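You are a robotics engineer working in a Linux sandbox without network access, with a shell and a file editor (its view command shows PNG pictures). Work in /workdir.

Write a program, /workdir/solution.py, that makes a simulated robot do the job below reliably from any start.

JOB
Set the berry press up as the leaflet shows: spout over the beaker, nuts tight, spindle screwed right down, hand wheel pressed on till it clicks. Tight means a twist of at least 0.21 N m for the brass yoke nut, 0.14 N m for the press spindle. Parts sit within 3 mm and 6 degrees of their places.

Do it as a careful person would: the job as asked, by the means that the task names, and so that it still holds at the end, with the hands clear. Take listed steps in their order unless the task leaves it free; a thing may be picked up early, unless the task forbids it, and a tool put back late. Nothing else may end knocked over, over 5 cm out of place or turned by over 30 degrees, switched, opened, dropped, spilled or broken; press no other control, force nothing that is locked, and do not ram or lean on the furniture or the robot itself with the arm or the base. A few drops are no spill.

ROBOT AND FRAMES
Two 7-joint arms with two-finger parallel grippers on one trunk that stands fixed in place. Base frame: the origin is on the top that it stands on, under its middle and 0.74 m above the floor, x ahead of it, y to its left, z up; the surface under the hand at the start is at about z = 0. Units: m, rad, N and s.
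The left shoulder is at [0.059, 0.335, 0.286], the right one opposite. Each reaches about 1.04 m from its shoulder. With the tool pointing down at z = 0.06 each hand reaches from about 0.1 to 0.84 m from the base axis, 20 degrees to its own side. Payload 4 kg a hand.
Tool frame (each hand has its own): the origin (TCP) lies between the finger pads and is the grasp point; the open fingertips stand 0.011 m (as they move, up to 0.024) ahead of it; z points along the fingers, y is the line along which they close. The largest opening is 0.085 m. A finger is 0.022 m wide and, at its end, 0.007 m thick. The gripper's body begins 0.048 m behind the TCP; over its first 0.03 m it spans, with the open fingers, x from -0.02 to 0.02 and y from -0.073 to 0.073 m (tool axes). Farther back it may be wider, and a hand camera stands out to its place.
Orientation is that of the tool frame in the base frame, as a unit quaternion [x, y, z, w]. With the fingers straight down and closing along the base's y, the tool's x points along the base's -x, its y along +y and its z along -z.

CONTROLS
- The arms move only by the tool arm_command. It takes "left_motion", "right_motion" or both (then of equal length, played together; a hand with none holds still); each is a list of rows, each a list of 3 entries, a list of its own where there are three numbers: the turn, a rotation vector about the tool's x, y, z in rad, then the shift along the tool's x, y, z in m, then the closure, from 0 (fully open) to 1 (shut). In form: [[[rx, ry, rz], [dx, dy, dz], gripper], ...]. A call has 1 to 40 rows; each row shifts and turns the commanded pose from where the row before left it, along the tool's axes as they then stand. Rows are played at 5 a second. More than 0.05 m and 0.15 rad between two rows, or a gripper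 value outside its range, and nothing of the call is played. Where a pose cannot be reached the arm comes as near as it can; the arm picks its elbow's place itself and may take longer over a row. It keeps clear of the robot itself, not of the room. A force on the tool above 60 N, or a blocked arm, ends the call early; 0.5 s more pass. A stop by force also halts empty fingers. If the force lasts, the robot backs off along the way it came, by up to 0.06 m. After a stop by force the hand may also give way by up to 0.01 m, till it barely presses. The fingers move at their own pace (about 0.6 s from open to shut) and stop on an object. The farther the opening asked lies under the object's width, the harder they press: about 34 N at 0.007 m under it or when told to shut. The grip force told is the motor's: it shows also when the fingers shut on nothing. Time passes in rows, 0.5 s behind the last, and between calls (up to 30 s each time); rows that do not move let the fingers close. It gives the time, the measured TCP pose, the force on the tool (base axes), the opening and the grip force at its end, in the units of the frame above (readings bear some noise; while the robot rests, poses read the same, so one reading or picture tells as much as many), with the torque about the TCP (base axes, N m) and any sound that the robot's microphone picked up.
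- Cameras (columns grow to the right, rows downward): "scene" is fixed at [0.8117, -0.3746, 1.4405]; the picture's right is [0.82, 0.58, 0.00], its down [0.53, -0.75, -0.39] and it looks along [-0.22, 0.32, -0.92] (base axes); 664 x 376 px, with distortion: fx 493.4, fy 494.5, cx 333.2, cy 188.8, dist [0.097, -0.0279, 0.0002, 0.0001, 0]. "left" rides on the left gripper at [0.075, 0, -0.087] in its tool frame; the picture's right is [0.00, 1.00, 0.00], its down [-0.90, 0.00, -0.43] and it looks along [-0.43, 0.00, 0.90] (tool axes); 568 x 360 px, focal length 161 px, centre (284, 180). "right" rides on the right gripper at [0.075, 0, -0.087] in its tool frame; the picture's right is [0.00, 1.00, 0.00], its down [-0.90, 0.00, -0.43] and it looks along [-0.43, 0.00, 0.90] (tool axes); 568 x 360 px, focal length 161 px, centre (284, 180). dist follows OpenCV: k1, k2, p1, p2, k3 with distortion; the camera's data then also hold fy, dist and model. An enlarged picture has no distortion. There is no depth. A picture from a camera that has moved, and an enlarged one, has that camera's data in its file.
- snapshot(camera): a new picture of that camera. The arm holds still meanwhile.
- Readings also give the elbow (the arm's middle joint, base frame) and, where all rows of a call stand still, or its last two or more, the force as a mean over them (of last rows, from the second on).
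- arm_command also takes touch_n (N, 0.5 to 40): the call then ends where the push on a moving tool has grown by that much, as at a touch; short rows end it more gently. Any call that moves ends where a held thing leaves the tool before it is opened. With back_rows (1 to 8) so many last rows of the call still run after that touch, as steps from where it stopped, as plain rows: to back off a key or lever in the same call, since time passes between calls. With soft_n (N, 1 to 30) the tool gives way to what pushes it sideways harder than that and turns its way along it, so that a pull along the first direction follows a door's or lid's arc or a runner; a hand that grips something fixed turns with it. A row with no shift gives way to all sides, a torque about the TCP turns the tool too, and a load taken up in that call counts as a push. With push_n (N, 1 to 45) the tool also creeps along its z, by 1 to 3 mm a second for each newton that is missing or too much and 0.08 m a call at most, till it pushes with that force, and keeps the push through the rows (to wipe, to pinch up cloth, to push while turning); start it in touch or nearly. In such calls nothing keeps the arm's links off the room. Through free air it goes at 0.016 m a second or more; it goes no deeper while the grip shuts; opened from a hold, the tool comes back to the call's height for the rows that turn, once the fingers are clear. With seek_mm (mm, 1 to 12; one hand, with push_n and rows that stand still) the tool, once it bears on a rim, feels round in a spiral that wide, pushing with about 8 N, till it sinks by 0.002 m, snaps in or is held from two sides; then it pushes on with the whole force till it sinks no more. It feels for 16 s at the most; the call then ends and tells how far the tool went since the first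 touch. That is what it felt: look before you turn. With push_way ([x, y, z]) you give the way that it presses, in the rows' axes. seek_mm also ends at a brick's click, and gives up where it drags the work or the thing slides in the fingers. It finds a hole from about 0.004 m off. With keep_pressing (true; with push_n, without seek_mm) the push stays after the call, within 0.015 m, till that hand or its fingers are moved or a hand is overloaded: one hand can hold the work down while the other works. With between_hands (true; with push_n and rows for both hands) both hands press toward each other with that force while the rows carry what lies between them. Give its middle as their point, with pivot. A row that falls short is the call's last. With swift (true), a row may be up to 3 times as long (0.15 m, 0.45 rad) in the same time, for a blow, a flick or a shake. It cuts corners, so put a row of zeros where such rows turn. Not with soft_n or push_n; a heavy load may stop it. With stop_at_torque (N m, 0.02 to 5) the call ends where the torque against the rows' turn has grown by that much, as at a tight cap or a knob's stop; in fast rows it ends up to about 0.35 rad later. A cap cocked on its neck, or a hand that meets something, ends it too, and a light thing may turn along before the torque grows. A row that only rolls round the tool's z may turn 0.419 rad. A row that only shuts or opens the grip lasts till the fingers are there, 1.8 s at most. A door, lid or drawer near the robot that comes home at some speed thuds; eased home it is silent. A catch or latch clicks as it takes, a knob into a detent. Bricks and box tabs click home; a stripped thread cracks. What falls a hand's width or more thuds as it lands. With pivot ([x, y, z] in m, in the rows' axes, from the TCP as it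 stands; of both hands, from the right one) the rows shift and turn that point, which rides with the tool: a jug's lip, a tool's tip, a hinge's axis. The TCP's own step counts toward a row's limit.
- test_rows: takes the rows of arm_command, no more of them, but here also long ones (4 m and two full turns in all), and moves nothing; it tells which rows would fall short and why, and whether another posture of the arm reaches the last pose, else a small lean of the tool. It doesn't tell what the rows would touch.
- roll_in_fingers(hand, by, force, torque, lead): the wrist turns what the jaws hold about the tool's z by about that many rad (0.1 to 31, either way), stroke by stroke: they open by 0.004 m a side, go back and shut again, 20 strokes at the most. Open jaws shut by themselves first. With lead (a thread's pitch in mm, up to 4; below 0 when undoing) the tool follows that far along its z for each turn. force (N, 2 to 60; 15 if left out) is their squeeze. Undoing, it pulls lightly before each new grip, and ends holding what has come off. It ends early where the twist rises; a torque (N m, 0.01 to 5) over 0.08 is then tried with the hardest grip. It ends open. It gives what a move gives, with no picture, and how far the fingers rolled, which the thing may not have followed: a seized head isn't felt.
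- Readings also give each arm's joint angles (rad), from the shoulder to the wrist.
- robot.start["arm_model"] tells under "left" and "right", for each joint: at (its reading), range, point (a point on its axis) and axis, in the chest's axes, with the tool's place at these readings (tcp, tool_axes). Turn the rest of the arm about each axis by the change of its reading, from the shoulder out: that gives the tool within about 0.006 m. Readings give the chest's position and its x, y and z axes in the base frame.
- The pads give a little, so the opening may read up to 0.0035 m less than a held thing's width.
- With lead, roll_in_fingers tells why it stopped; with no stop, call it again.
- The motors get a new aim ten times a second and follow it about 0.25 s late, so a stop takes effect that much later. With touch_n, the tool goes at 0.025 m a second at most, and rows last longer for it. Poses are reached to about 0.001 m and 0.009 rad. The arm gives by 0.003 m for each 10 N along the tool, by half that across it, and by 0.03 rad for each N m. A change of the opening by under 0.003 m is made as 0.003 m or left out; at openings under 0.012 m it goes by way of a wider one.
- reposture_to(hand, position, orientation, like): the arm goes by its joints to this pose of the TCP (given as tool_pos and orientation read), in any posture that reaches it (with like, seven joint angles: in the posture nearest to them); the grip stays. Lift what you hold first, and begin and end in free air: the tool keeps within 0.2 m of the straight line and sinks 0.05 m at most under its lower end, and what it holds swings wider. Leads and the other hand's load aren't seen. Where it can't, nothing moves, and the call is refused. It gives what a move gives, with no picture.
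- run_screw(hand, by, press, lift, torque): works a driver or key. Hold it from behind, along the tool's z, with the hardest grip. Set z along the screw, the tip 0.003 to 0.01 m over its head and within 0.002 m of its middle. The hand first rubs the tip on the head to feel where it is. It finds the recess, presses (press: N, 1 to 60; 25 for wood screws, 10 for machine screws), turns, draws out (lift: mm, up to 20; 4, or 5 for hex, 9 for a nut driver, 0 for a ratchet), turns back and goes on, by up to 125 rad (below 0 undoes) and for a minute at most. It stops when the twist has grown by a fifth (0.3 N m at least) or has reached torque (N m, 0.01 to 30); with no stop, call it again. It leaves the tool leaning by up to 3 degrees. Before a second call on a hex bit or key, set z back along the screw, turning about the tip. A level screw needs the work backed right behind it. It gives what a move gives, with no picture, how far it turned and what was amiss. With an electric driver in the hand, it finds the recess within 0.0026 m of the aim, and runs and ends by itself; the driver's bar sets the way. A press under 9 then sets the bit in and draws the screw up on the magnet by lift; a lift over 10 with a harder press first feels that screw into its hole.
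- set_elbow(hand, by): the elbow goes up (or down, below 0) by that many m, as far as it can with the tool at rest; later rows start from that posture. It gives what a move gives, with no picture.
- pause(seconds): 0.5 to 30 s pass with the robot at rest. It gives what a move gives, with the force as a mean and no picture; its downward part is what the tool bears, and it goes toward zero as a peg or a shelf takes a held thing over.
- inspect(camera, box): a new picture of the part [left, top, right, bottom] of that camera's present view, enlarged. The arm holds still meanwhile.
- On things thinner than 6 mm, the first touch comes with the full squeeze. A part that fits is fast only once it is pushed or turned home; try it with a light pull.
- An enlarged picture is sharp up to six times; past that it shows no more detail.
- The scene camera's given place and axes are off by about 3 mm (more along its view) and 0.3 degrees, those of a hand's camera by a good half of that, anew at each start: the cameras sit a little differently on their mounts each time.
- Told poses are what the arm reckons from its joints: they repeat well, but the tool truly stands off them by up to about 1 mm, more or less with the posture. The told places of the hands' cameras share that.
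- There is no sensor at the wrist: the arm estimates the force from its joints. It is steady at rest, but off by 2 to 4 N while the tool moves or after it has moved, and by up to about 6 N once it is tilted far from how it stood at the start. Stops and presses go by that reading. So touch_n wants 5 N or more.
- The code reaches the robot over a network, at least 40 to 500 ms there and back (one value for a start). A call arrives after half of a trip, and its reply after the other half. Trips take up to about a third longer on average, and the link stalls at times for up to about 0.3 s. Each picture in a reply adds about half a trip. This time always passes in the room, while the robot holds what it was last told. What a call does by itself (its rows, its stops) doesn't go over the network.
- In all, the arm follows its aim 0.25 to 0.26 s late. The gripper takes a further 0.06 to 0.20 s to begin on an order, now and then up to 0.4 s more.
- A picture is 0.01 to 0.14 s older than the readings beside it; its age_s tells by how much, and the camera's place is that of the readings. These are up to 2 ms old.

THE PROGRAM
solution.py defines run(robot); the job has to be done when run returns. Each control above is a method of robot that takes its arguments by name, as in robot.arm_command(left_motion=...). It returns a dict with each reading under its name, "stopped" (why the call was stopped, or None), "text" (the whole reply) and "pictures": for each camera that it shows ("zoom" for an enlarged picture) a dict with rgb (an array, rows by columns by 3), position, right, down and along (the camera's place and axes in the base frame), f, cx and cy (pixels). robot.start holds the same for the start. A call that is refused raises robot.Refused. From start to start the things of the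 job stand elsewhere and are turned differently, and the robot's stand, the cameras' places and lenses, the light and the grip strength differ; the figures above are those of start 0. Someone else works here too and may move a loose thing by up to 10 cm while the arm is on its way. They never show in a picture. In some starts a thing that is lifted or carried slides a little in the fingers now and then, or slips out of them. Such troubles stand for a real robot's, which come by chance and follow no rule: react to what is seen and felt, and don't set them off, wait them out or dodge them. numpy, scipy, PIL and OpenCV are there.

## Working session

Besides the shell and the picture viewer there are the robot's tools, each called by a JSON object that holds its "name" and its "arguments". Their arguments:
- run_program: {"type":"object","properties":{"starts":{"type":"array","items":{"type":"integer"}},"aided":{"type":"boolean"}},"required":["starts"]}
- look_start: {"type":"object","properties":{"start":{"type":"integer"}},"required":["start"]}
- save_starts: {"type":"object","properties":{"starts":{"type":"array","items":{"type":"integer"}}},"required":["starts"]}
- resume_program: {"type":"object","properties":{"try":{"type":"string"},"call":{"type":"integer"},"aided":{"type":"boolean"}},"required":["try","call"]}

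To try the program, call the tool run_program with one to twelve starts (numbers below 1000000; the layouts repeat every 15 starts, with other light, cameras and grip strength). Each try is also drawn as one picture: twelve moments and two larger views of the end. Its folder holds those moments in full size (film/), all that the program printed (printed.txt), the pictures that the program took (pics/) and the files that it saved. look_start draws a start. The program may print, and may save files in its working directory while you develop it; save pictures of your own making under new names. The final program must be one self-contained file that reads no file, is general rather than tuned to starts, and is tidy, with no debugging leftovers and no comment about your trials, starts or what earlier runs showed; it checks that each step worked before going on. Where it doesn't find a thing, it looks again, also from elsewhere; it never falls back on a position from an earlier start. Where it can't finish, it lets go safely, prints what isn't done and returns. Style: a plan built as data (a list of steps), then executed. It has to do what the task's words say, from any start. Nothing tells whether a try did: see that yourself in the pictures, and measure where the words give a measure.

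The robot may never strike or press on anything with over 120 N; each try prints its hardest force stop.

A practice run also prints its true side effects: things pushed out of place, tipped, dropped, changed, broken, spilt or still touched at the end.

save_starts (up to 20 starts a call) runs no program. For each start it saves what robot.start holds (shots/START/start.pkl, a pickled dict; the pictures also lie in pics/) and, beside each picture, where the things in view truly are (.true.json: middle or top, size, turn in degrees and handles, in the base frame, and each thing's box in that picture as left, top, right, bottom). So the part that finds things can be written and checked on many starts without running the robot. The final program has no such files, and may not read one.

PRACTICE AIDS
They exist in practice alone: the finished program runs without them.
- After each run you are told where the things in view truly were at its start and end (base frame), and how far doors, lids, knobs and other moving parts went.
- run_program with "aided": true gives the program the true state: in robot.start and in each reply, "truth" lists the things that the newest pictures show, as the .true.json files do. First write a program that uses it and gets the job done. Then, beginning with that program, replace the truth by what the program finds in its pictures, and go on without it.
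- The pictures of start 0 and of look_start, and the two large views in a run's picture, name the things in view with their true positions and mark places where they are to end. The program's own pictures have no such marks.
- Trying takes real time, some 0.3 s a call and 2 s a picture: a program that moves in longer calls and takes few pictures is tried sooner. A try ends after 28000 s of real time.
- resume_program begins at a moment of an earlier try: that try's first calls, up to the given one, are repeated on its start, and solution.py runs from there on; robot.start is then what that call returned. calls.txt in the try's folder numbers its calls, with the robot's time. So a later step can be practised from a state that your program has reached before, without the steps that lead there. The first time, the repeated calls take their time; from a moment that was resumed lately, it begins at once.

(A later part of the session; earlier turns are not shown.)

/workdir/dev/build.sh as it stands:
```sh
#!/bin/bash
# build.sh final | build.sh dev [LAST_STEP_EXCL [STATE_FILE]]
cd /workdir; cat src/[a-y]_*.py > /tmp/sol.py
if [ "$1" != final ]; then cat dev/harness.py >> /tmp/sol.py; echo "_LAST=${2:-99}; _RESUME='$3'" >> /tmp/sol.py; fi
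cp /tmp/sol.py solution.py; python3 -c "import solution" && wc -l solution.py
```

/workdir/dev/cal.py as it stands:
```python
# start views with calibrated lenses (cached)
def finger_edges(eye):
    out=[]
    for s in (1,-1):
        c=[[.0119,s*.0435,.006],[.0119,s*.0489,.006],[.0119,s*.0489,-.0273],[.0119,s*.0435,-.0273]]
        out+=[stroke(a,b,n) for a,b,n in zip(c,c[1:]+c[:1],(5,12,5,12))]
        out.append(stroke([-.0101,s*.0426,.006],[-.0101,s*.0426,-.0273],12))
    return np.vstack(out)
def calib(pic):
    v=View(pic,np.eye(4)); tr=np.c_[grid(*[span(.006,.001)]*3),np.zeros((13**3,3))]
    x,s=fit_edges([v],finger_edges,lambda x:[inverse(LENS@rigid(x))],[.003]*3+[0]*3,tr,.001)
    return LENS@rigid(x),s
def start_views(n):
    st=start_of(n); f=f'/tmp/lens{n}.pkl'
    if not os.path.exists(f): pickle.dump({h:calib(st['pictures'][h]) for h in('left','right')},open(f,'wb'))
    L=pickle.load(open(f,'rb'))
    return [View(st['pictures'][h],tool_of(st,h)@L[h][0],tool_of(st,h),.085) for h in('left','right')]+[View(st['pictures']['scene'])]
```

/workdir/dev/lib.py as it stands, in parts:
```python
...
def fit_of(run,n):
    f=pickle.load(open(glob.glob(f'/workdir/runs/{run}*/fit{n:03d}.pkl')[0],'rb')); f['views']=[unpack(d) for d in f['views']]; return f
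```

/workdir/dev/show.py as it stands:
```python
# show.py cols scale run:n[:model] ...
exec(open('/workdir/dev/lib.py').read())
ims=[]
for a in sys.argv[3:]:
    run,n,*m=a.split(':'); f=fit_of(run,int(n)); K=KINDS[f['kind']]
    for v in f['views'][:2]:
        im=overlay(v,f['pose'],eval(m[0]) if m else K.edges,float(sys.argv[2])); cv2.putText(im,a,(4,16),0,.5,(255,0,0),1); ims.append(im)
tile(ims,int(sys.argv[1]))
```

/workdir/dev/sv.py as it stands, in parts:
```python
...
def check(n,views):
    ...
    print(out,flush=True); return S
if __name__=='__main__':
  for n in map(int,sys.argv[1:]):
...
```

View /tmp/m.png

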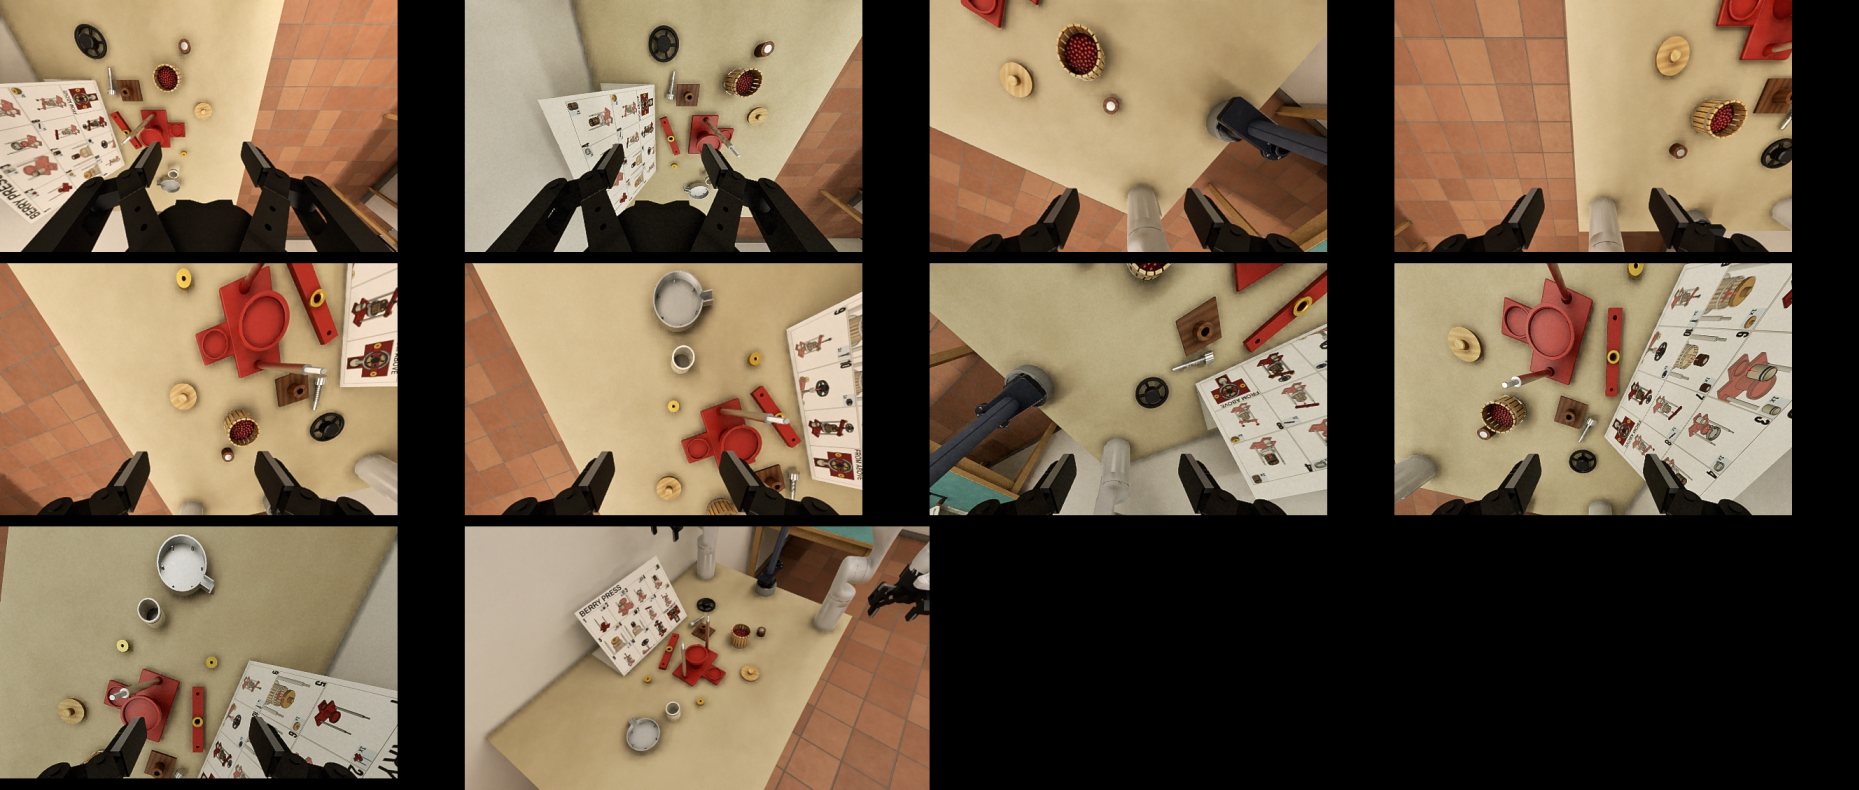

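View /tmp/p.png

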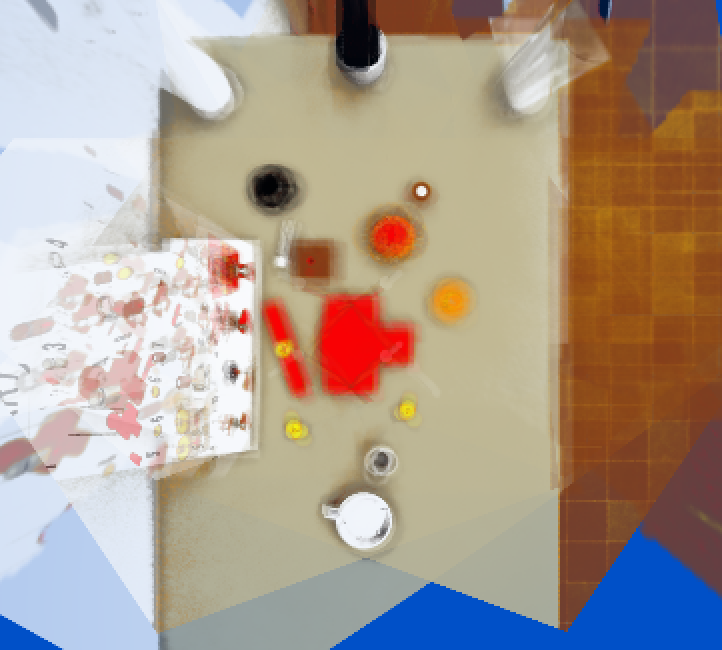

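```bash
cd /workdir && sed -i 's/for step in steps:\n        print("NOT done/&/' src/i_plan.py && dev/build.sh dev 0
```

```text
1866 solution.py
```

{"name": "run_program", "arguments": {"starts": [31,32,34,35,36,37,38,39,40,41,42,43]}}

```text
start 31: the program ran to its end; ended at 47 s after 31 calls; force stops 0; side effects: none; picture: runs/022_start31/film.png
truly, at the start (base frame, m): berry press frame middle [0.486, 0.031, 0.116], turned -177.0 degrees; juice beaker middle [0.567, -0.13, 0.028], turned 42.0 degrees; juice pan middle [0.18, -0.139, 0.016], turned -36.0 degrees; currant basket middle [0.517, -0.233, 0.038], turned 87.0 degrees; press plate middle [0.681, -0.274, 0.014], turned 3.0 degrees; pressure block middle [0.741, -0.153, 0.015], turned -91.0 degrees; press yoke middle [0.161, 0.125, 0.011], turned -8.0 degrees; brass yoke nut middle [0.372, -0.122, 0.009], turned -55.0 degrees; brass yoke nut middle [0.334, 0.037, 0.009], turned -179.0 degrees; press spindle middle [0.728, 0.094, 0.015], turned 176.0 degrees; black hand wheel middle [0.918, 0.1, 0.014], turned -165.0 degrees; press leaflet middle [0.51, 0.308, 0.133], turned 0.0 degrees; spindle holder middle [0.728, 0.041, 0.02], turned 25.0 degrees
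truly, at the end (base frame, m): berry press frame middle [0.486, 0.031, 0.116], turned -177.0 degrees; juice beaker middle [0.567, -0.13, 0.028], turned 42.0 degrees; juice pan middle [0.18, -0.139, 0.016], turned -36.0 degrees; currant basket middle [0.517, -0.233, 0.038], turned 87.0 degrees; press plate middle [0.681, -0.274, 0.014], turned 3.0 degrees; pressure block middle [0.741, -0.153, 0.015], turned -91.0 degrees; press yoke middle [0.161, 0.125, 0.011], turned -8.0 degrees; brass yoke nut middle [0.372, -0.122, 0.009], turned -55.0 degrees; brass yoke nut middle [0.334, 0.037, 0.009], turned -179.0 degrees; press spindle middle [0.728, 0.094, 0.015], turned 176.0 degrees; black hand wheel middle [0.918, 0.1, 0.014], turned -165.0 degrees; press leaflet middle [0.51, 0.308, 0.133], turned 0.0 degrees

start 32: the program ran to its end; ended at 47 s after 30 calls; force stops 0; side effects: none; picture: runs/022_start32/film.png
truly, at the start (base frame, m): berry press frame middle [0.464, 0.054, 0.116], turned -174.0 degrees; juice beaker middle [0.714, 0.082, 0.028], turned -34.0 degrees; juice pan middle [0.859, -0.075, 0.016], turned -172.0 degrees; currant basket middle [0.384, 0.222, 0.038], turned 111.0 degrees; press plate middle [0.068, 0.106, 0.014], turned -86.0 degrees; pressure block middle [0.175, 0.025, 0.015], turned -43.0 degrees; press yoke middle [0.58, -0.116, 0.011], turned 2.0 degrees; brass yoke nut middle [0.634, 0.106, 0.009], turned 5.0 degrees; brass yoke nut middle [0.667, 0.008, 0.009], turned 60.0 degrees; press spindle middle [0.261, -0.006, 0.011], turned 150.0 degrees; black hand wheel middle [0.162, -0.189, 0.014], turned 83.0 degrees; press leaflet middle [0.498, -0.3, 0.133], turned -179.0 degrees; spindle holder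 middle [0.32, -0.1, 0.02], turned 180.0 degrees
truly, at the end (base frame, m): berry press frame middle [0.464, 0.054, 0.116], turned -174.0 degrees; juice beaker middle [0.714, 0.082, 0.028], turned -34.0 degrees; juice pan middle [0.859, -0.075, 0.016], turned -172.0 degrees; currant basket middle [0.384, 0.222, 0.038], turned 111.0 degrees; press plate middle [0.068, 0.106, 0.014], turned -86.0 degrees; pressure block middle [0.175, 0.025, 0.015], turned -43.0 degrees; press yoke middle [0.58, -0.116, 0.011], turned 2.0 degrees; brass yoke nut middle [0.634, 0.106, 0.009], turned 5.0 degrees; brass yoke nut middle [0.667, 0.008, 0.009], turned 60.0 degrees; press spindle middle [0.261, -0.006, 0.011], turned 150.0 degrees; black hand wheel middle [0.162, -0.189, 0.014], turned 83.0 degrees; press leaflet middle [0.498, -0.3, 0.133], turned -179.0 degrees; spindle holder middle [0.32, -0.1, 0.02], turned 180.0 degrees

start 34: the program ran to its end; ended at 38 s after 22 calls; force stops 0; side effects: none; picture: runs/022_start34/film.png
truly, at the start (base frame, m): berry press frame middle [0.427, -0.058, 0.116], turned -101.0 degrees; juice beaker middle [0.205, -0.002, 0.028], turned -65.0 degrees; juice pan middle [0.354, 0.276, 0.016], turned -102.0 degrees; currant basket middle [0.189, -0.197, 0.038], turned -137.0 degrees; press plate middle [0.212, -0.347, 0.014], turned -143.0 degrees; pressure block middle [0.393, -0.366, 0.015], turned -90.0 degrees; press yoke middle [0.603, 0.257, 0.011], turned 117.0 degrees; brass yoke nut middle [0.289, 0.041, 0.009], turned 95.0 degrees; brass yoke nut middle [0.443, 0.122, 0.009], turned -39.0 degrees; press spindle middle [0.488, -0.263, 0.015], turned -44.0 degrees; black hand wheel middle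 [0.534, -0.4, 0.014], turned -83.0 degrees; spindle holder middle [0.45, -0.23, 0.02], turned -90.0 degrees; press leaflet middle [0.669, -0.093, 0.133], turned -88.0 degrees
truly, at the end (base frame, m): berry press frame middle [0.427, -0.058, 0.116], turned -101.0 degrees; juice beaker middle [0.205, -0.002, 0.028], turned -65.0 degrees; juice pan middle [0.354, 0.276, 0.016], turned -102.0 degrees; currant basket middle [0.189, -0.197, 0.038], turned -137.0 degrees; press plate middle [0.212, -0.347, 0.014], turned -143.0 degrees; pressure block middle [0.393, -0.366, 0.015], turned -90.0 degrees; press yoke middle [0.603, 0.257, 0.011], turned 117.0 degrees; brass yoke nut middle [0.289, 0.041, 0.009], turned 95.0 degrees; brass yoke nut middle [0.443, 0.122, 0.009], turned -39.0 degrees; press spindle middle [0.488, -0.263, 0.015], turned -44.0 degrees; black hand wheel middle [0.534, -0.4, 0.014], turned -83.0 degrees

start 35: the program ran to its end; ended at 57 s after 30 calls; force stops 0; side effects: none; picture: runs/022_start35/film.png
truly, at the start (base frame, m): berry press frame middle [0.49, -0.044, 0.116], turned -3.0 degrees; juice beaker middle [0.387, -0.198, 0.028], turned 132.0 degrees; juice pan middle [0.217, 0.038, 0.016], turned 175.0 degrees; currant basket middle [0.718, -0.102, 0.038], turned -85.0 degrees; press plate middle [0.749, -0.224, 0.014], turned -144.0 degrees; pressure block middle [0.556, 0.12, 0.015], turned 71.0 degrees; press yoke middle [0.275, 0.151, 0.011], turned -3.0 degrees; brass yoke nut middle [0.342, 0.002, 0.009], turned 111.0 degrees; brass yoke nut middle [0.411, 0.121, 0.009], turned 71.0 degrees; press spindle middle [0.716, -0.011, 0.01], turned -95.0 degrees; black hand wheel middle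 [0.796, 0.124, 0.014], turned -162.0 degrees; press leaflet middle [0.44, 0.311, 0.133], turned 2.0 degrees
truly, at the end (base frame, m): berry press frame middle [0.49, -0.044, 0.116], turned -3.0 degrees; juice beaker middle [0.387, -0.198, 0.028], turned 132.0 degrees; juice pan middle [0.217, 0.038, 0.016], turned 175.0 degrees; currant basket middle [0.718, -0.102, 0.038], turned -85.0 degrees; press plate middle [0.749, -0.224, 0.014], turned -144.0 degrees; pressure block middle [0.556, 0.12, 0.015], turned 71.0 degrees; press yoke middle [0.275, 0.151, 0.011], turned -3.0 degrees; brass yoke nut middle [0.342, 0.002, 0.009], turned 111.0 degrees; brass yoke nut middle [0.411, 0.121, 0.009], turned 71.0 degrees; press spindle middle [0.716, -0.011, 0.01], turned -95.0 degrees; black hand wheel middle [0.796, 0.124, 0.014], turned -162.0 degrees; press leaflet middle [0.44, 0.311, 0.133], turned 2.0 degrees

start 36: the program ran to its end; ended at 48 s after 30 calls; force stops 0; side effects: none; picture: runs/022_start36/film.png
truly, at the start (base frame, m): berry press frame middle [0.499, 0.01, 0.116], turned -171.0 degrees; juice beaker middle [0.459, -0.217, 0.028], turned -113.0 degrees; juice pan middle [0.21, -0.119, 0.016], turned -96.0 degrees; currant basket middle [0.717, -0.016, 0.038], turned -66.0 degrees; press plate middle [0.615, -0.161, 0.014], turned -25.0 degrees; pressure block middle [0.836, -0.107, 0.015], turned -35.0 degrees; press yoke middle [0.229, 0.196, 0.011], turned -70.0 degrees; brass yoke nut middle [0.344, 0.016, 0.009], turned -152.0 degrees; brass yoke nut middle [0.344, -0.056, 0.009], turned -149.0 degrees; press spindle middle [0.744, 0.174, 0.011], turned -75.0 degrees; black hand wheel middle [0.879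, 0.068, 0.014], turned -59.0 degrees; press leaflet middle [0.524, 0.316, 0.133], turned 0.0 degrees; spindle holder middle [0.68, 0.1, 0.02], turned 0.0 degrees
truly, at the end (base frame, m): berry press frame middle [0.499, 0.01, 0.116], turned -171.0 degrees; juice beaker middle [0.459, -0.217, 0.028], turned -113.0 degrees; juice pan middle [0.21, -0.119, 0.016], turned -96.0 degrees; currant basket middle [0.717, -0.016, 0.038], turned -66.0 degrees; press plate middle [0.615, -0.161, 0.014], turned -25.0 degrees; pressure block middle [0.836, -0.107, 0.015], turned -35.0 degrees; press yoke middle [0.229, 0.196, 0.011], turned -70.0 degrees; brass yoke nut middle [0.344, 0.016, 0.009], turned -152.0 degrees; brass yoke nut middle [0.344, -0.056, 0.009], turned -149.0 degrees; press spindle middle [0.744, 0.174, 0.011], turned -75.0 degrees; black hand wheel middle [0.879, 0.068, 0.014], turned -59.0 degrees; press leaflet middle [0.524, 0.316, 0.133], turned 0.0 degrees

start 37: the program ran to its end; ended at 45 s after 31 calls; force stops 0; side effects: none; picture: runs/022_start37/film.png
truly, at the start (base frame, m): berry press frame middle [0.515, -0.11, 0.116], turned 95.0 degrees; juice beaker middle [0.287, -0.109, 0.028], turned 149.0 degrees; juice pan middle [0.137, -0.042, 0.016], turned 166.0 degrees; currant basket middle [0.477, 0.099, 0.038], turned 46.0 degrees; press plate middle [0.75, -0.2, 0.014], turned -157.0 degrees; pressure block middle [0.82, -0.097, 0.015], turned -67.0 degrees; press yoke middle [0.308, 0.152, 0.011], turned 0.0 degrees; brass yoke nut middle [0.362, 0.098, 0.009], turned -81.0 degrees; brass yoke nut middle [0.255, 0.019, 0.009], turned 165.0 degrees; press spindle middle [0.725, 0.061, 0.017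], turned 169.0 degrees; black hand wheel middle [0.909, 0.06, 0.014], turned 93.0 degrees; press leaflet middle [0.543, 0.3, 0.133], turned 3.0 degrees
truly, at the end (base frame, m): berry press frame middle [0.515, -0.11, 0.116], turned 95.0 degrees; juice beaker middle [0.287, -0.109, 0.028], turned 149.0 degrees; juice pan middle [0.137, -0.042, 0.016], turned 166.0 degrees; currant basket middle [0.477, 0.099, 0.038], turned 46.0 degrees; press plate middle [0.75, -0.2, 0.014], turned -157.0 degrees; pressure block middle [0.82, -0.097, 0.015], turned -67.0 degrees; press yoke middle [0.308, 0.152, 0.011], turned 0.0 degrees; brass yoke nut middle [0.362, 0.098, 0.009], turned -81.0 degrees; brass yoke nut middle [0.255, 0.019, 0.009], turned 165.0 degrees; press spindle middle [0.725, 0.061, 0.017], turned 169.0 degrees; black hand wheel middle [0.909, 0.06, 0.014], turned 93.0 degrees; press leaflet middle [0.543, 0.3, 0.133], turned 3.0 degrees

start 38: the program ran to its end; ended at 48 s after 30 calls; force stops 0; side effects: none; picture: runs/022_start38/film.png
truly, at the start (base frame, m): berry press frame middle [0.512, -0.052, 0.116], turned -3.0 degrees; juice beaker middle [0.665, 0.175, 0.028], turned 68.0 degrees; juice pan middle [0.884, 0.048, 0.016], turned -10.0 degrees; currant basket middle [0.332, 0.156, 0.038], turned 54.0 degrees; press plate middle [0.308, 0.027, 0.014], turned -92.0 degrees; pressure block middle [0.15, -0.019, 0.015], turned -10.0 degrees; press yoke middle [0.752, -0.128, 0.011], turned 180.0 degrees; brass yoke nut middle [0.647, 0.091, 0.009], turned -84.0 degrees; brass yoke nut middle [0.727, -0.065, 0.009], turned 64.0 degrees; press spindle middle [0.323, -0.044, 0.01], turned -57.0 degrees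; black hand wheel middle [0.174, -0.135, 0.014], turned 14.0 degrees; press leaflet middle [0.478, -0.296, 0.133], turned 174.0 degrees; spindle holder middle [0.32, -0.1, 0.02], turned -180.0 degrees
truly, at the end (base frame, m): berry press frame middle [0.512, -0.052, 0.116], turned -3.0 degrees; juice beaker middle [0.665, 0.175, 0.028], turned 68.0 degrees; juice pan middle [0.884, 0.048, 0.016], turned -10.0 degrees; currant basket middle [0.332, 0.156, 0.038], turned 54.0 degrees; press plate middle [0.308, 0.027, 0.014], turned -92.0 degrees; pressure block middle [0.15, -0.019, 0.015], turned -10.0 degrees; press yoke middle [0.752, -0.128, 0.011], turned 180.0 degrees; brass yoke nut middle [0.647, 0.091, 0.009], turned -84.0 degrees; brass yoke nut middle [0.727, -0.065, 0.009], turned 64.0 degrees; press spindle middle [0.323, -0.044, 0.01], turned -57.0 degrees; black hand wheel middle [0.174, -0.135, 0.014], turned 14.0 degrees; press leaflet middle [0.478, -0.296, 0.133], turned 174.0 degrees; spindle holder middle [0.32, -0.1, 0.02], turned -180.0 degrees

start 39: the program ran to its end; ended at 35 s after 21 calls; force stops 0; side effects: none; picture: runs/022_start39/film.png
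truly, at the start (base frame, m): berry press frame middle [0.342, -0.076, 0.116], turned -92.0 degrees; juice beaker middle [0.185, 0.008, 0.028], turned 154.0 degrees; juice pan middle [0.271, 0.279, 0.016], turned -21.0 degrees; currant basket middle [0.15, -0.107, 0.038], turned -94.0 degrees; press plate middle [0.316, -0.253, 0.014], turned 83.0 degrees; pressure block middle [0.47, -0.344, 0.015], turned 136.0 degrees; press yoke middle [0.463, 0.255, 0.011], turned -100.0 degrees; brass yoke nut middle [0.321, 0.141, 0.009], turned 103.0 degrees; brass yoke nut middle [0.382, 0.098, 0.009], turned -164.0 degrees; press spindle middle [0.503, -0.183, 0.015], turned 75.0 degrees; black hand wheel middle [0.616, -0.369, 0.014], turned -44.0 degrees; spindle holder middle [0.45, -0.23, 0.02], turned -90.0 degrees; press leaflet middle [0.664, -0.07, 0.133], turned -89.0 degrees
truly, at the end (base frame, m): berry press frame middle [0.342, -0.076, 0.116], turned -92.0 degrees; juice beaker middle [0.185, 0.008, 0.028], turned 154.0 degrees; juice pan middle [0.271, 0.279, 0.016], turned -21.0 degrees; currant basket middle [0.15, -0.107, 0.038], turned -94.0 degrees; press plate middle [0.316, -0.253, 0.014], turned 83.0 degrees; pressure block middle [0.47, -0.344, 0.015], turned 136.0 degrees; press yoke middle [0.463, 0.255, 0.011], turned -100.0 degrees; brass yoke nut middle [0.321, 0.141, 0.009], turned 103.0 degrees; brass yoke nut middle [0.382, 0.098, 0.009], turned -164.0 degrees; press spindle middle [0.503, -0.183, 0.015], turned 75.0 degrees; black hand wheel middle [0.616, -0.369, 0.014], turned -44.0 degrees

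start 40: the program ran to its end; ended at 49 s after 30 calls; force stops 0; side effects: none; picture: runs/022_start40/film.png
truly, at the start (base frame, m): berry press frame middle [0.514, -0.025, 0.116], turned 4.0 degrees; juice beaker middle [0.349, -0.14, 0.028], turned -137.0 degrees; juice pan middle [0.221, -0.022, 0.016], turned 86.0 degrees; currant basket middle [0.618, -0.205, 0.038], turned -20.0 degrees; press plate middle [0.774, -0.167, 0.014], turned 32.0 degrees; pressure block middle [0.53, 0.133, 0.015], turned 95.0 degrees; press yoke middle [0.219, 0.109, 0.011], turned 2.0 degrees; brass yoke nut middle [0.485, -0.163, 0.009], turned -136.0 degrees; brass yoke nut middle [0.371, -0.055, 0.009], turned 167.0 degrees; press spindle middle [0.673, 0.061, 0.015], turned -47.0 degrees; black hand wheel middle [0.925, 0.043, 0.014], turned -74.0 degrees; press leaflet middle [0.462, 0.296, 0.133], turned 1.0 degrees; spindle holder middle [0.713, 0.112, 0.02], turned -32.0 degrees
truly, at the end (base frame, m): berry press frame middle [0.514, -0.025, 0.116], turned 4.0 degrees; juice beaker middle [0.349, -0.14, 0.028], turned -137.0 degrees; juice pan middle [0.221, -0.022, 0.016], turned 86.0 degrees; currant basket middle [0.618, -0.205, 0.038], turned -20.0 degrees; press plate middle [0.774, -0.167, 0.014], turned 32.0 degrees; pressure block middle [0.53, 0.133, 0.015], turned 95.0 degrees; press yoke middle [0.219, 0.109, 0.011], turned 2.0 degrees; brass yoke nut middle [0.485, -0.163, 0.009], turned -136.0 degrees; brass yoke nut middle [0.371, -0.055, 0.009], turned 167.0 degrees; press spindle middle [0.673, 0.061, 0.015], turned -47.0 degrees; black hand wheel middle [0.925, 0.043, 0.014], turned -74.0 degrees; press leaflet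 middle [0.462, 0.296, 0.133], turned 1.0 degrees

start 41: the program ran to its end; ended at 46 s after 30 calls; force stops 0; side effects: none; picture: runs/022_start41/film.png
truly, at the start (base frame, m): berry press frame middle [0.587, 0.118, 0.116], turned -90.0 degrees; juice beaker middle [0.776, 0.212, 0.028], turned 15.0 degrees; juice pan middle [0.854, 0.01, 0.016], turned -73.0 degrees; currant basket middle [0.326, 0.092, 0.038], turned -174.0 degrees; press plate middle [0.163, 0.169, 0.014], turned 144.0 degrees; pressure block middle [0.155, -0.003, 0.015], turned 170.0 degrees; press yoke middle [0.665, -0.13, 0.011], turned -3.0 degrees; brass yoke nut middle [0.728, 0.087, 0.009], turned 65.0 degrees; brass yoke nut middle [0.646, -0.038, 0.009], turned 124.0 degrees; press spindle middle [0.461, 0.005, 0.011], turned -6.0 degrees; black hand wheel middle [0.193, -0.105, 0.014], turned -20.0 degrees; press leaflet middle [0.506, -0.321, 0.133], turned 180.0 degrees; spindle holder middle [0.37, -0.1, 0.02], turned 180.0 degrees
truly, at the end (base frame, m): berry press frame middle [0.587, 0.118, 0.116], turned -90.0 degrees; juice beaker middle [0.776, 0.212, 0.028], turned 15.0 degrees; juice pan middle [0.854, 0.01, 0.016], turned -73.0 degrees; currant basket middle [0.326, 0.092, 0.038], turned -174.0 degrees; press plate middle [0.163, 0.169, 0.014], turned 144.0 degrees; pressure block middle [0.155, -0.003, 0.015], turned 170.0 degrees; press yoke middle [0.665, -0.13, 0.011], turned -3.0 degrees; brass yoke nut middle [0.728, 0.087, 0.009], turned 65.0 degrees; brass yoke nut middle [0.646, -0.038, 0.009], turned 124.0 degrees; press spindle middle [0.461, 0.005, 0.011], turned -6.0 degrees; black hand wheel middle [0.193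, -0.105, 0.014], turned -20.0 degrees; press leaflet middle [0.506, -0.321, 0.133], turned 180.0 degrees; spindle holder middle [0.37, -0.1, 0.02], turned 180.0 degrees

start 42: the program ran to its end; ended at 39 s after 24 calls; force stops 0; side effects: none; picture: runs/022_start42/film.png
truly, at the start (base frame, m): berry press frame middle [0.352, -0.144, 0.116], turned -39.0 degrees; juice beaker middle [0.167, -0.268, 0.028], turned 127.0 degrees; juice pan middle [0.105, 0.126, 0.016], turned -50.0 degrees; currant basket middle [0.503, -0.321, 0.038], turned -67.0 degrees; press plate middle [0.621, -0.483, 0.014], turned -53.0 degrees; pressure block middle [0.348, -0.378, 0.015], turned -94.0 degrees; press yoke middle [0.355, 0.261, 0.011], turned 77.0 degrees; brass yoke nut middle [0.18, -0.16, 0.009], turned -137.0 degrees; brass yoke nut middle [0.448, -0.016, 0.009], turned 117.0 degrees; press spindle middle [0.628, -0.181, 0.011], turned 169.0 degrees; black hand wheel middle [0.71, -0.346, 0.014], turned -125.0 degrees; press leaflet middle [0.612, 0.036, 0.133], turned -46.0 degrees; spindle holder middle [0.552, -0.198, 0.02], turned -45.0 degrees
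truly, at the end (base frame, m): berry press frame middle [0.352, -0.144, 0.116], turned -39.0 degrees; juice beaker middle [0.167, -0.268, 0.028], turned 127.0 degrees; juice pan middle [0.105, 0.126, 0.016], turned -50.0 degrees; currant basket middle [0.503, -0.321, 0.038], turned -67.0 degrees; press plate middle [0.621, -0.483, 0.014], turned -53.0 degrees; pressure block middle [0.348, -0.378, 0.015], turned -94.0 degrees; press yoke middle [0.355, 0.261, 0.011], turned 77.0 degrees; brass yoke nut middle [0.18, -0.16, 0.009], turned -137.0 degrees; brass yoke nut middle [0.448, -0.016, 0.009], turned 117.0 degrees; press spindle middle [0.628, -0.181, 0.011], turned 169.0 degrees; black hand wheel middle [0.71, -0.346, 0.014], turned -125.0 degrees; press leaflet middle [0.612, 0.036, 0.133], turned -46.0 degrees

start 43: the program ran to its end; ended at 45 s after 30 calls; force stops 0; side effects: none; picture: runs/022_start43/film.png
truly, at the start (base frame, m): berry press frame middle [0.492, 0.064, 0.116], turned 98.0 degrees; juice beaker middle [0.427, -0.214, 0.028], turned 61.0 degrees; juice pan middle [0.183, -0.104, 0.016], turned 172.0 degrees; currant basket middle [0.707, 0.0, 0.038], turned 178.0 degrees; press plate middle [0.672, -0.213, 0.014], turned 161.0 degrees; pressure block middle [0.842, 0.131, 0.015], turned 121.0 degrees; press yoke middle [0.184, 0.237, 0.011], turned -96.0 degrees; brass yoke nut middle [0.354, -0.012, 0.009], turned 176.0 degrees; brass yoke nut middle [0.354, 0.096, 0.009], turned 158.0 degrees; press spindle middle [0.731, 0.095, 0.015], turned -50.0 degrees; black hand wheel middle [0.846, -0.009, 0.014], turned 172.0 degrees; press leaflet middle [0.486, 0.316, 0.133], turned 1.0 degrees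; spindle holder middle [0.68, 0.1, 0.02], turned 0.0 degrees
truly, at the end (base frame, m): berry press frame middle [0.492, 0.064, 0.116], turned 98.0 degrees; juice beaker middle [0.427, -0.214, 0.028], turned 61.0 degrees; juice pan middle [0.183, -0.104, 0.016], turned 172.0 degrees; currant basket middle [0.707, 0.0, 0.038], turned 178.0 degrees; press plate middle [0.672, -0.213, 0.014], turned 161.0 degrees; pressure block middle [0.842, 0.131, 0.015], turned 121.0 degrees; press yoke middle [0.184, 0.237, 0.011], turned -96.0 degrees; brass yoke nut middle [0.354, -0.012, 0.009], turned 176.0 degrees; brass yoke nut middle [0.354, 0.096, 0.009], turned 158.0 degrees; press spindle middle [0.731, 0.095, 0.015], turned -50.0 degrees; black hand wheel middle [0.846, -0.009, 0.014], turned 172.0 degrees; press leaflet middle [0.486, 0.316, 0.133], turned 1.0 degrees
```

```bash
cd /workdir; grep -h "^\[" runs/022_start*/log.txt | grep -v "END\|survey" | awk '{ $1="";$2="";$3=""; print }' | grep -i "TEST\|said\|TROUBLE" | head; cat > /tmp/a.py <<'E'
exec(open('/workdir/dev/sv.py').read().replace("if __name__=='__main__':","if 0:"))
for r in sorted(glob.glob('/workdir/runs/022_*'))+['/workdir/runs/021_start0']:
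    f=fit_of(r.split('/')[-1],2); n=int(r.split('start')[1]); print(len(f['views']),end=' '); check(n,f['views'])
E
python3 /tmp/a.py
```

```text
10 31 lea 64/59  2  fra 87/77  6  yok 83/32  3  bas 74/46  3  whe 70/53  2  pan 86/77  0  hol 80/55  4  pla 74/49  2  blo 83/37  1  bea 70/62  2  nut 85/82  2  nut 82/44  2  spi 76/70  5  
10 32 lea 63/59  2  fra 86/75  1  yok 79/33  0  bas 69/46  2  whe 59/52  2  pan 72/70 886!!(-46)hol 89/58  0  pla 71/55  4  blo 78/38  1  bea 62/56  3  nut 76/73  3  nut 73/49  1  spi 74/67  1  
7 34 lea 57/51  3  fra 85/75  2  yok 66/36  3  bas 71/45  1  whe 62/52  2  pan 83/75  6  hol 85/63  3  pla 77/56  1  blo 80/46  2  bea 71/52  2  nut 84/83  1  nut 83/45  2  spi 76/68  2  
10 35 lea 63/59  3  fra 86/75  5  yok 81/40  3  bas 74/46  3  whe 69/50  0  pan 77/74  6  hol 93/59  0  pla 76/54  3  blo 82/36  0  bea 70/61  2  nut 84/83  3  nut 83/51  3  spi 78/68  1  
10 36 lea 63/58  0  fra 87/75  1  yok 82/37  3  bas 75/47  1  whe 69/52  1  pan 85/78  5  hol 90/58  0  pla 78/55  1  blo 77/35  1  bea 72/61  1  nut 84/75  0  nut 75/44  0  spi 79/69  0  
10 37 lea 62/57  1  fra 86/78  4  yok 83/33  0  bas 77/46  1  whe 68/55  1  pan 82/75  8  hol 77/56  4  pla 80/58  4  blo 78/37  2  bea 71/65  1  nut 86/86  2  nut 86/50  4  spi 78/70  7  
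10 38 lea 65/59  4  fra 83/75  3  yok 82/32  0  bas 75/46  0  whe 66/55  2  pan 84/74 12  hol 84/57  0  pla 71/53  4  blo 77/47  2  bea 64/63  1  nut 79/77  1  nut 77/44  1  spi 81/68  2  
7 39 lea 60/54  4  fra 85/76  2  yok 85/39  1  bas 71/46  2  whe 57/52  1  pan 86/76  9  hol 78/62  3  pla 77/54  3  blo 82/42  2  bea 66/60  1  nut 86/80  1  nut 80/46  3  spi 69/67  9  
10 40 lea 64/59  2  fra 84/75  4  yok 75/30  1  bas 69/46  2  whe 59/47  1  pan 76/70  5  hol 76/59  1  pla 75/55  2  blo 72/40  2  bea 67/57  1  nut 80/73  1  nut 73/45  3  spi 66/66  5  
10 41 lea 63/59  2  fra 85/75  3  yok 86/44  2  bas 78/48  2  whe 69/52  1  pan 85/75  5  hol 93/59  2  pla 76/57  3  blo 75/35  1  bea 69/58  0  nut 74/67  3  nut 67/41  3  spi 77/69  2  
8 42 lea 58/54  6  fra 85/75  2  yok 82/30  3  bas 73/47  1  whe 62/54  3  pan 81/73  9  hol 87/58  2  pla 72/51  4  blo 79/45  2  bea 63/61  1  nut 75/70  0  nut 70/45  4  spi 78/68  0  
10 43 lea 63/58  4  fra 88/76  3  yok 71/30  1  bas 72/46  1  whe 61/50  3  pan 83/75  9  hol 82/55  4  pla 78/55  3  blo 81/36  3  bea 65/64 909!!nut 86/78  2  nut 78/48  2  spi 71/70  3  
10  0 lea 64/59  3  fra 89/78  1  yok 76/39  5  bas 74/47  2  whe 66/54  3  pan 78/77  4  hol 91/58  1  pla 77/54  3  blo 78/36  1  bea 69/66  1  nut 87/86  1  nut 86/46  1  spi 83/71  4  
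```

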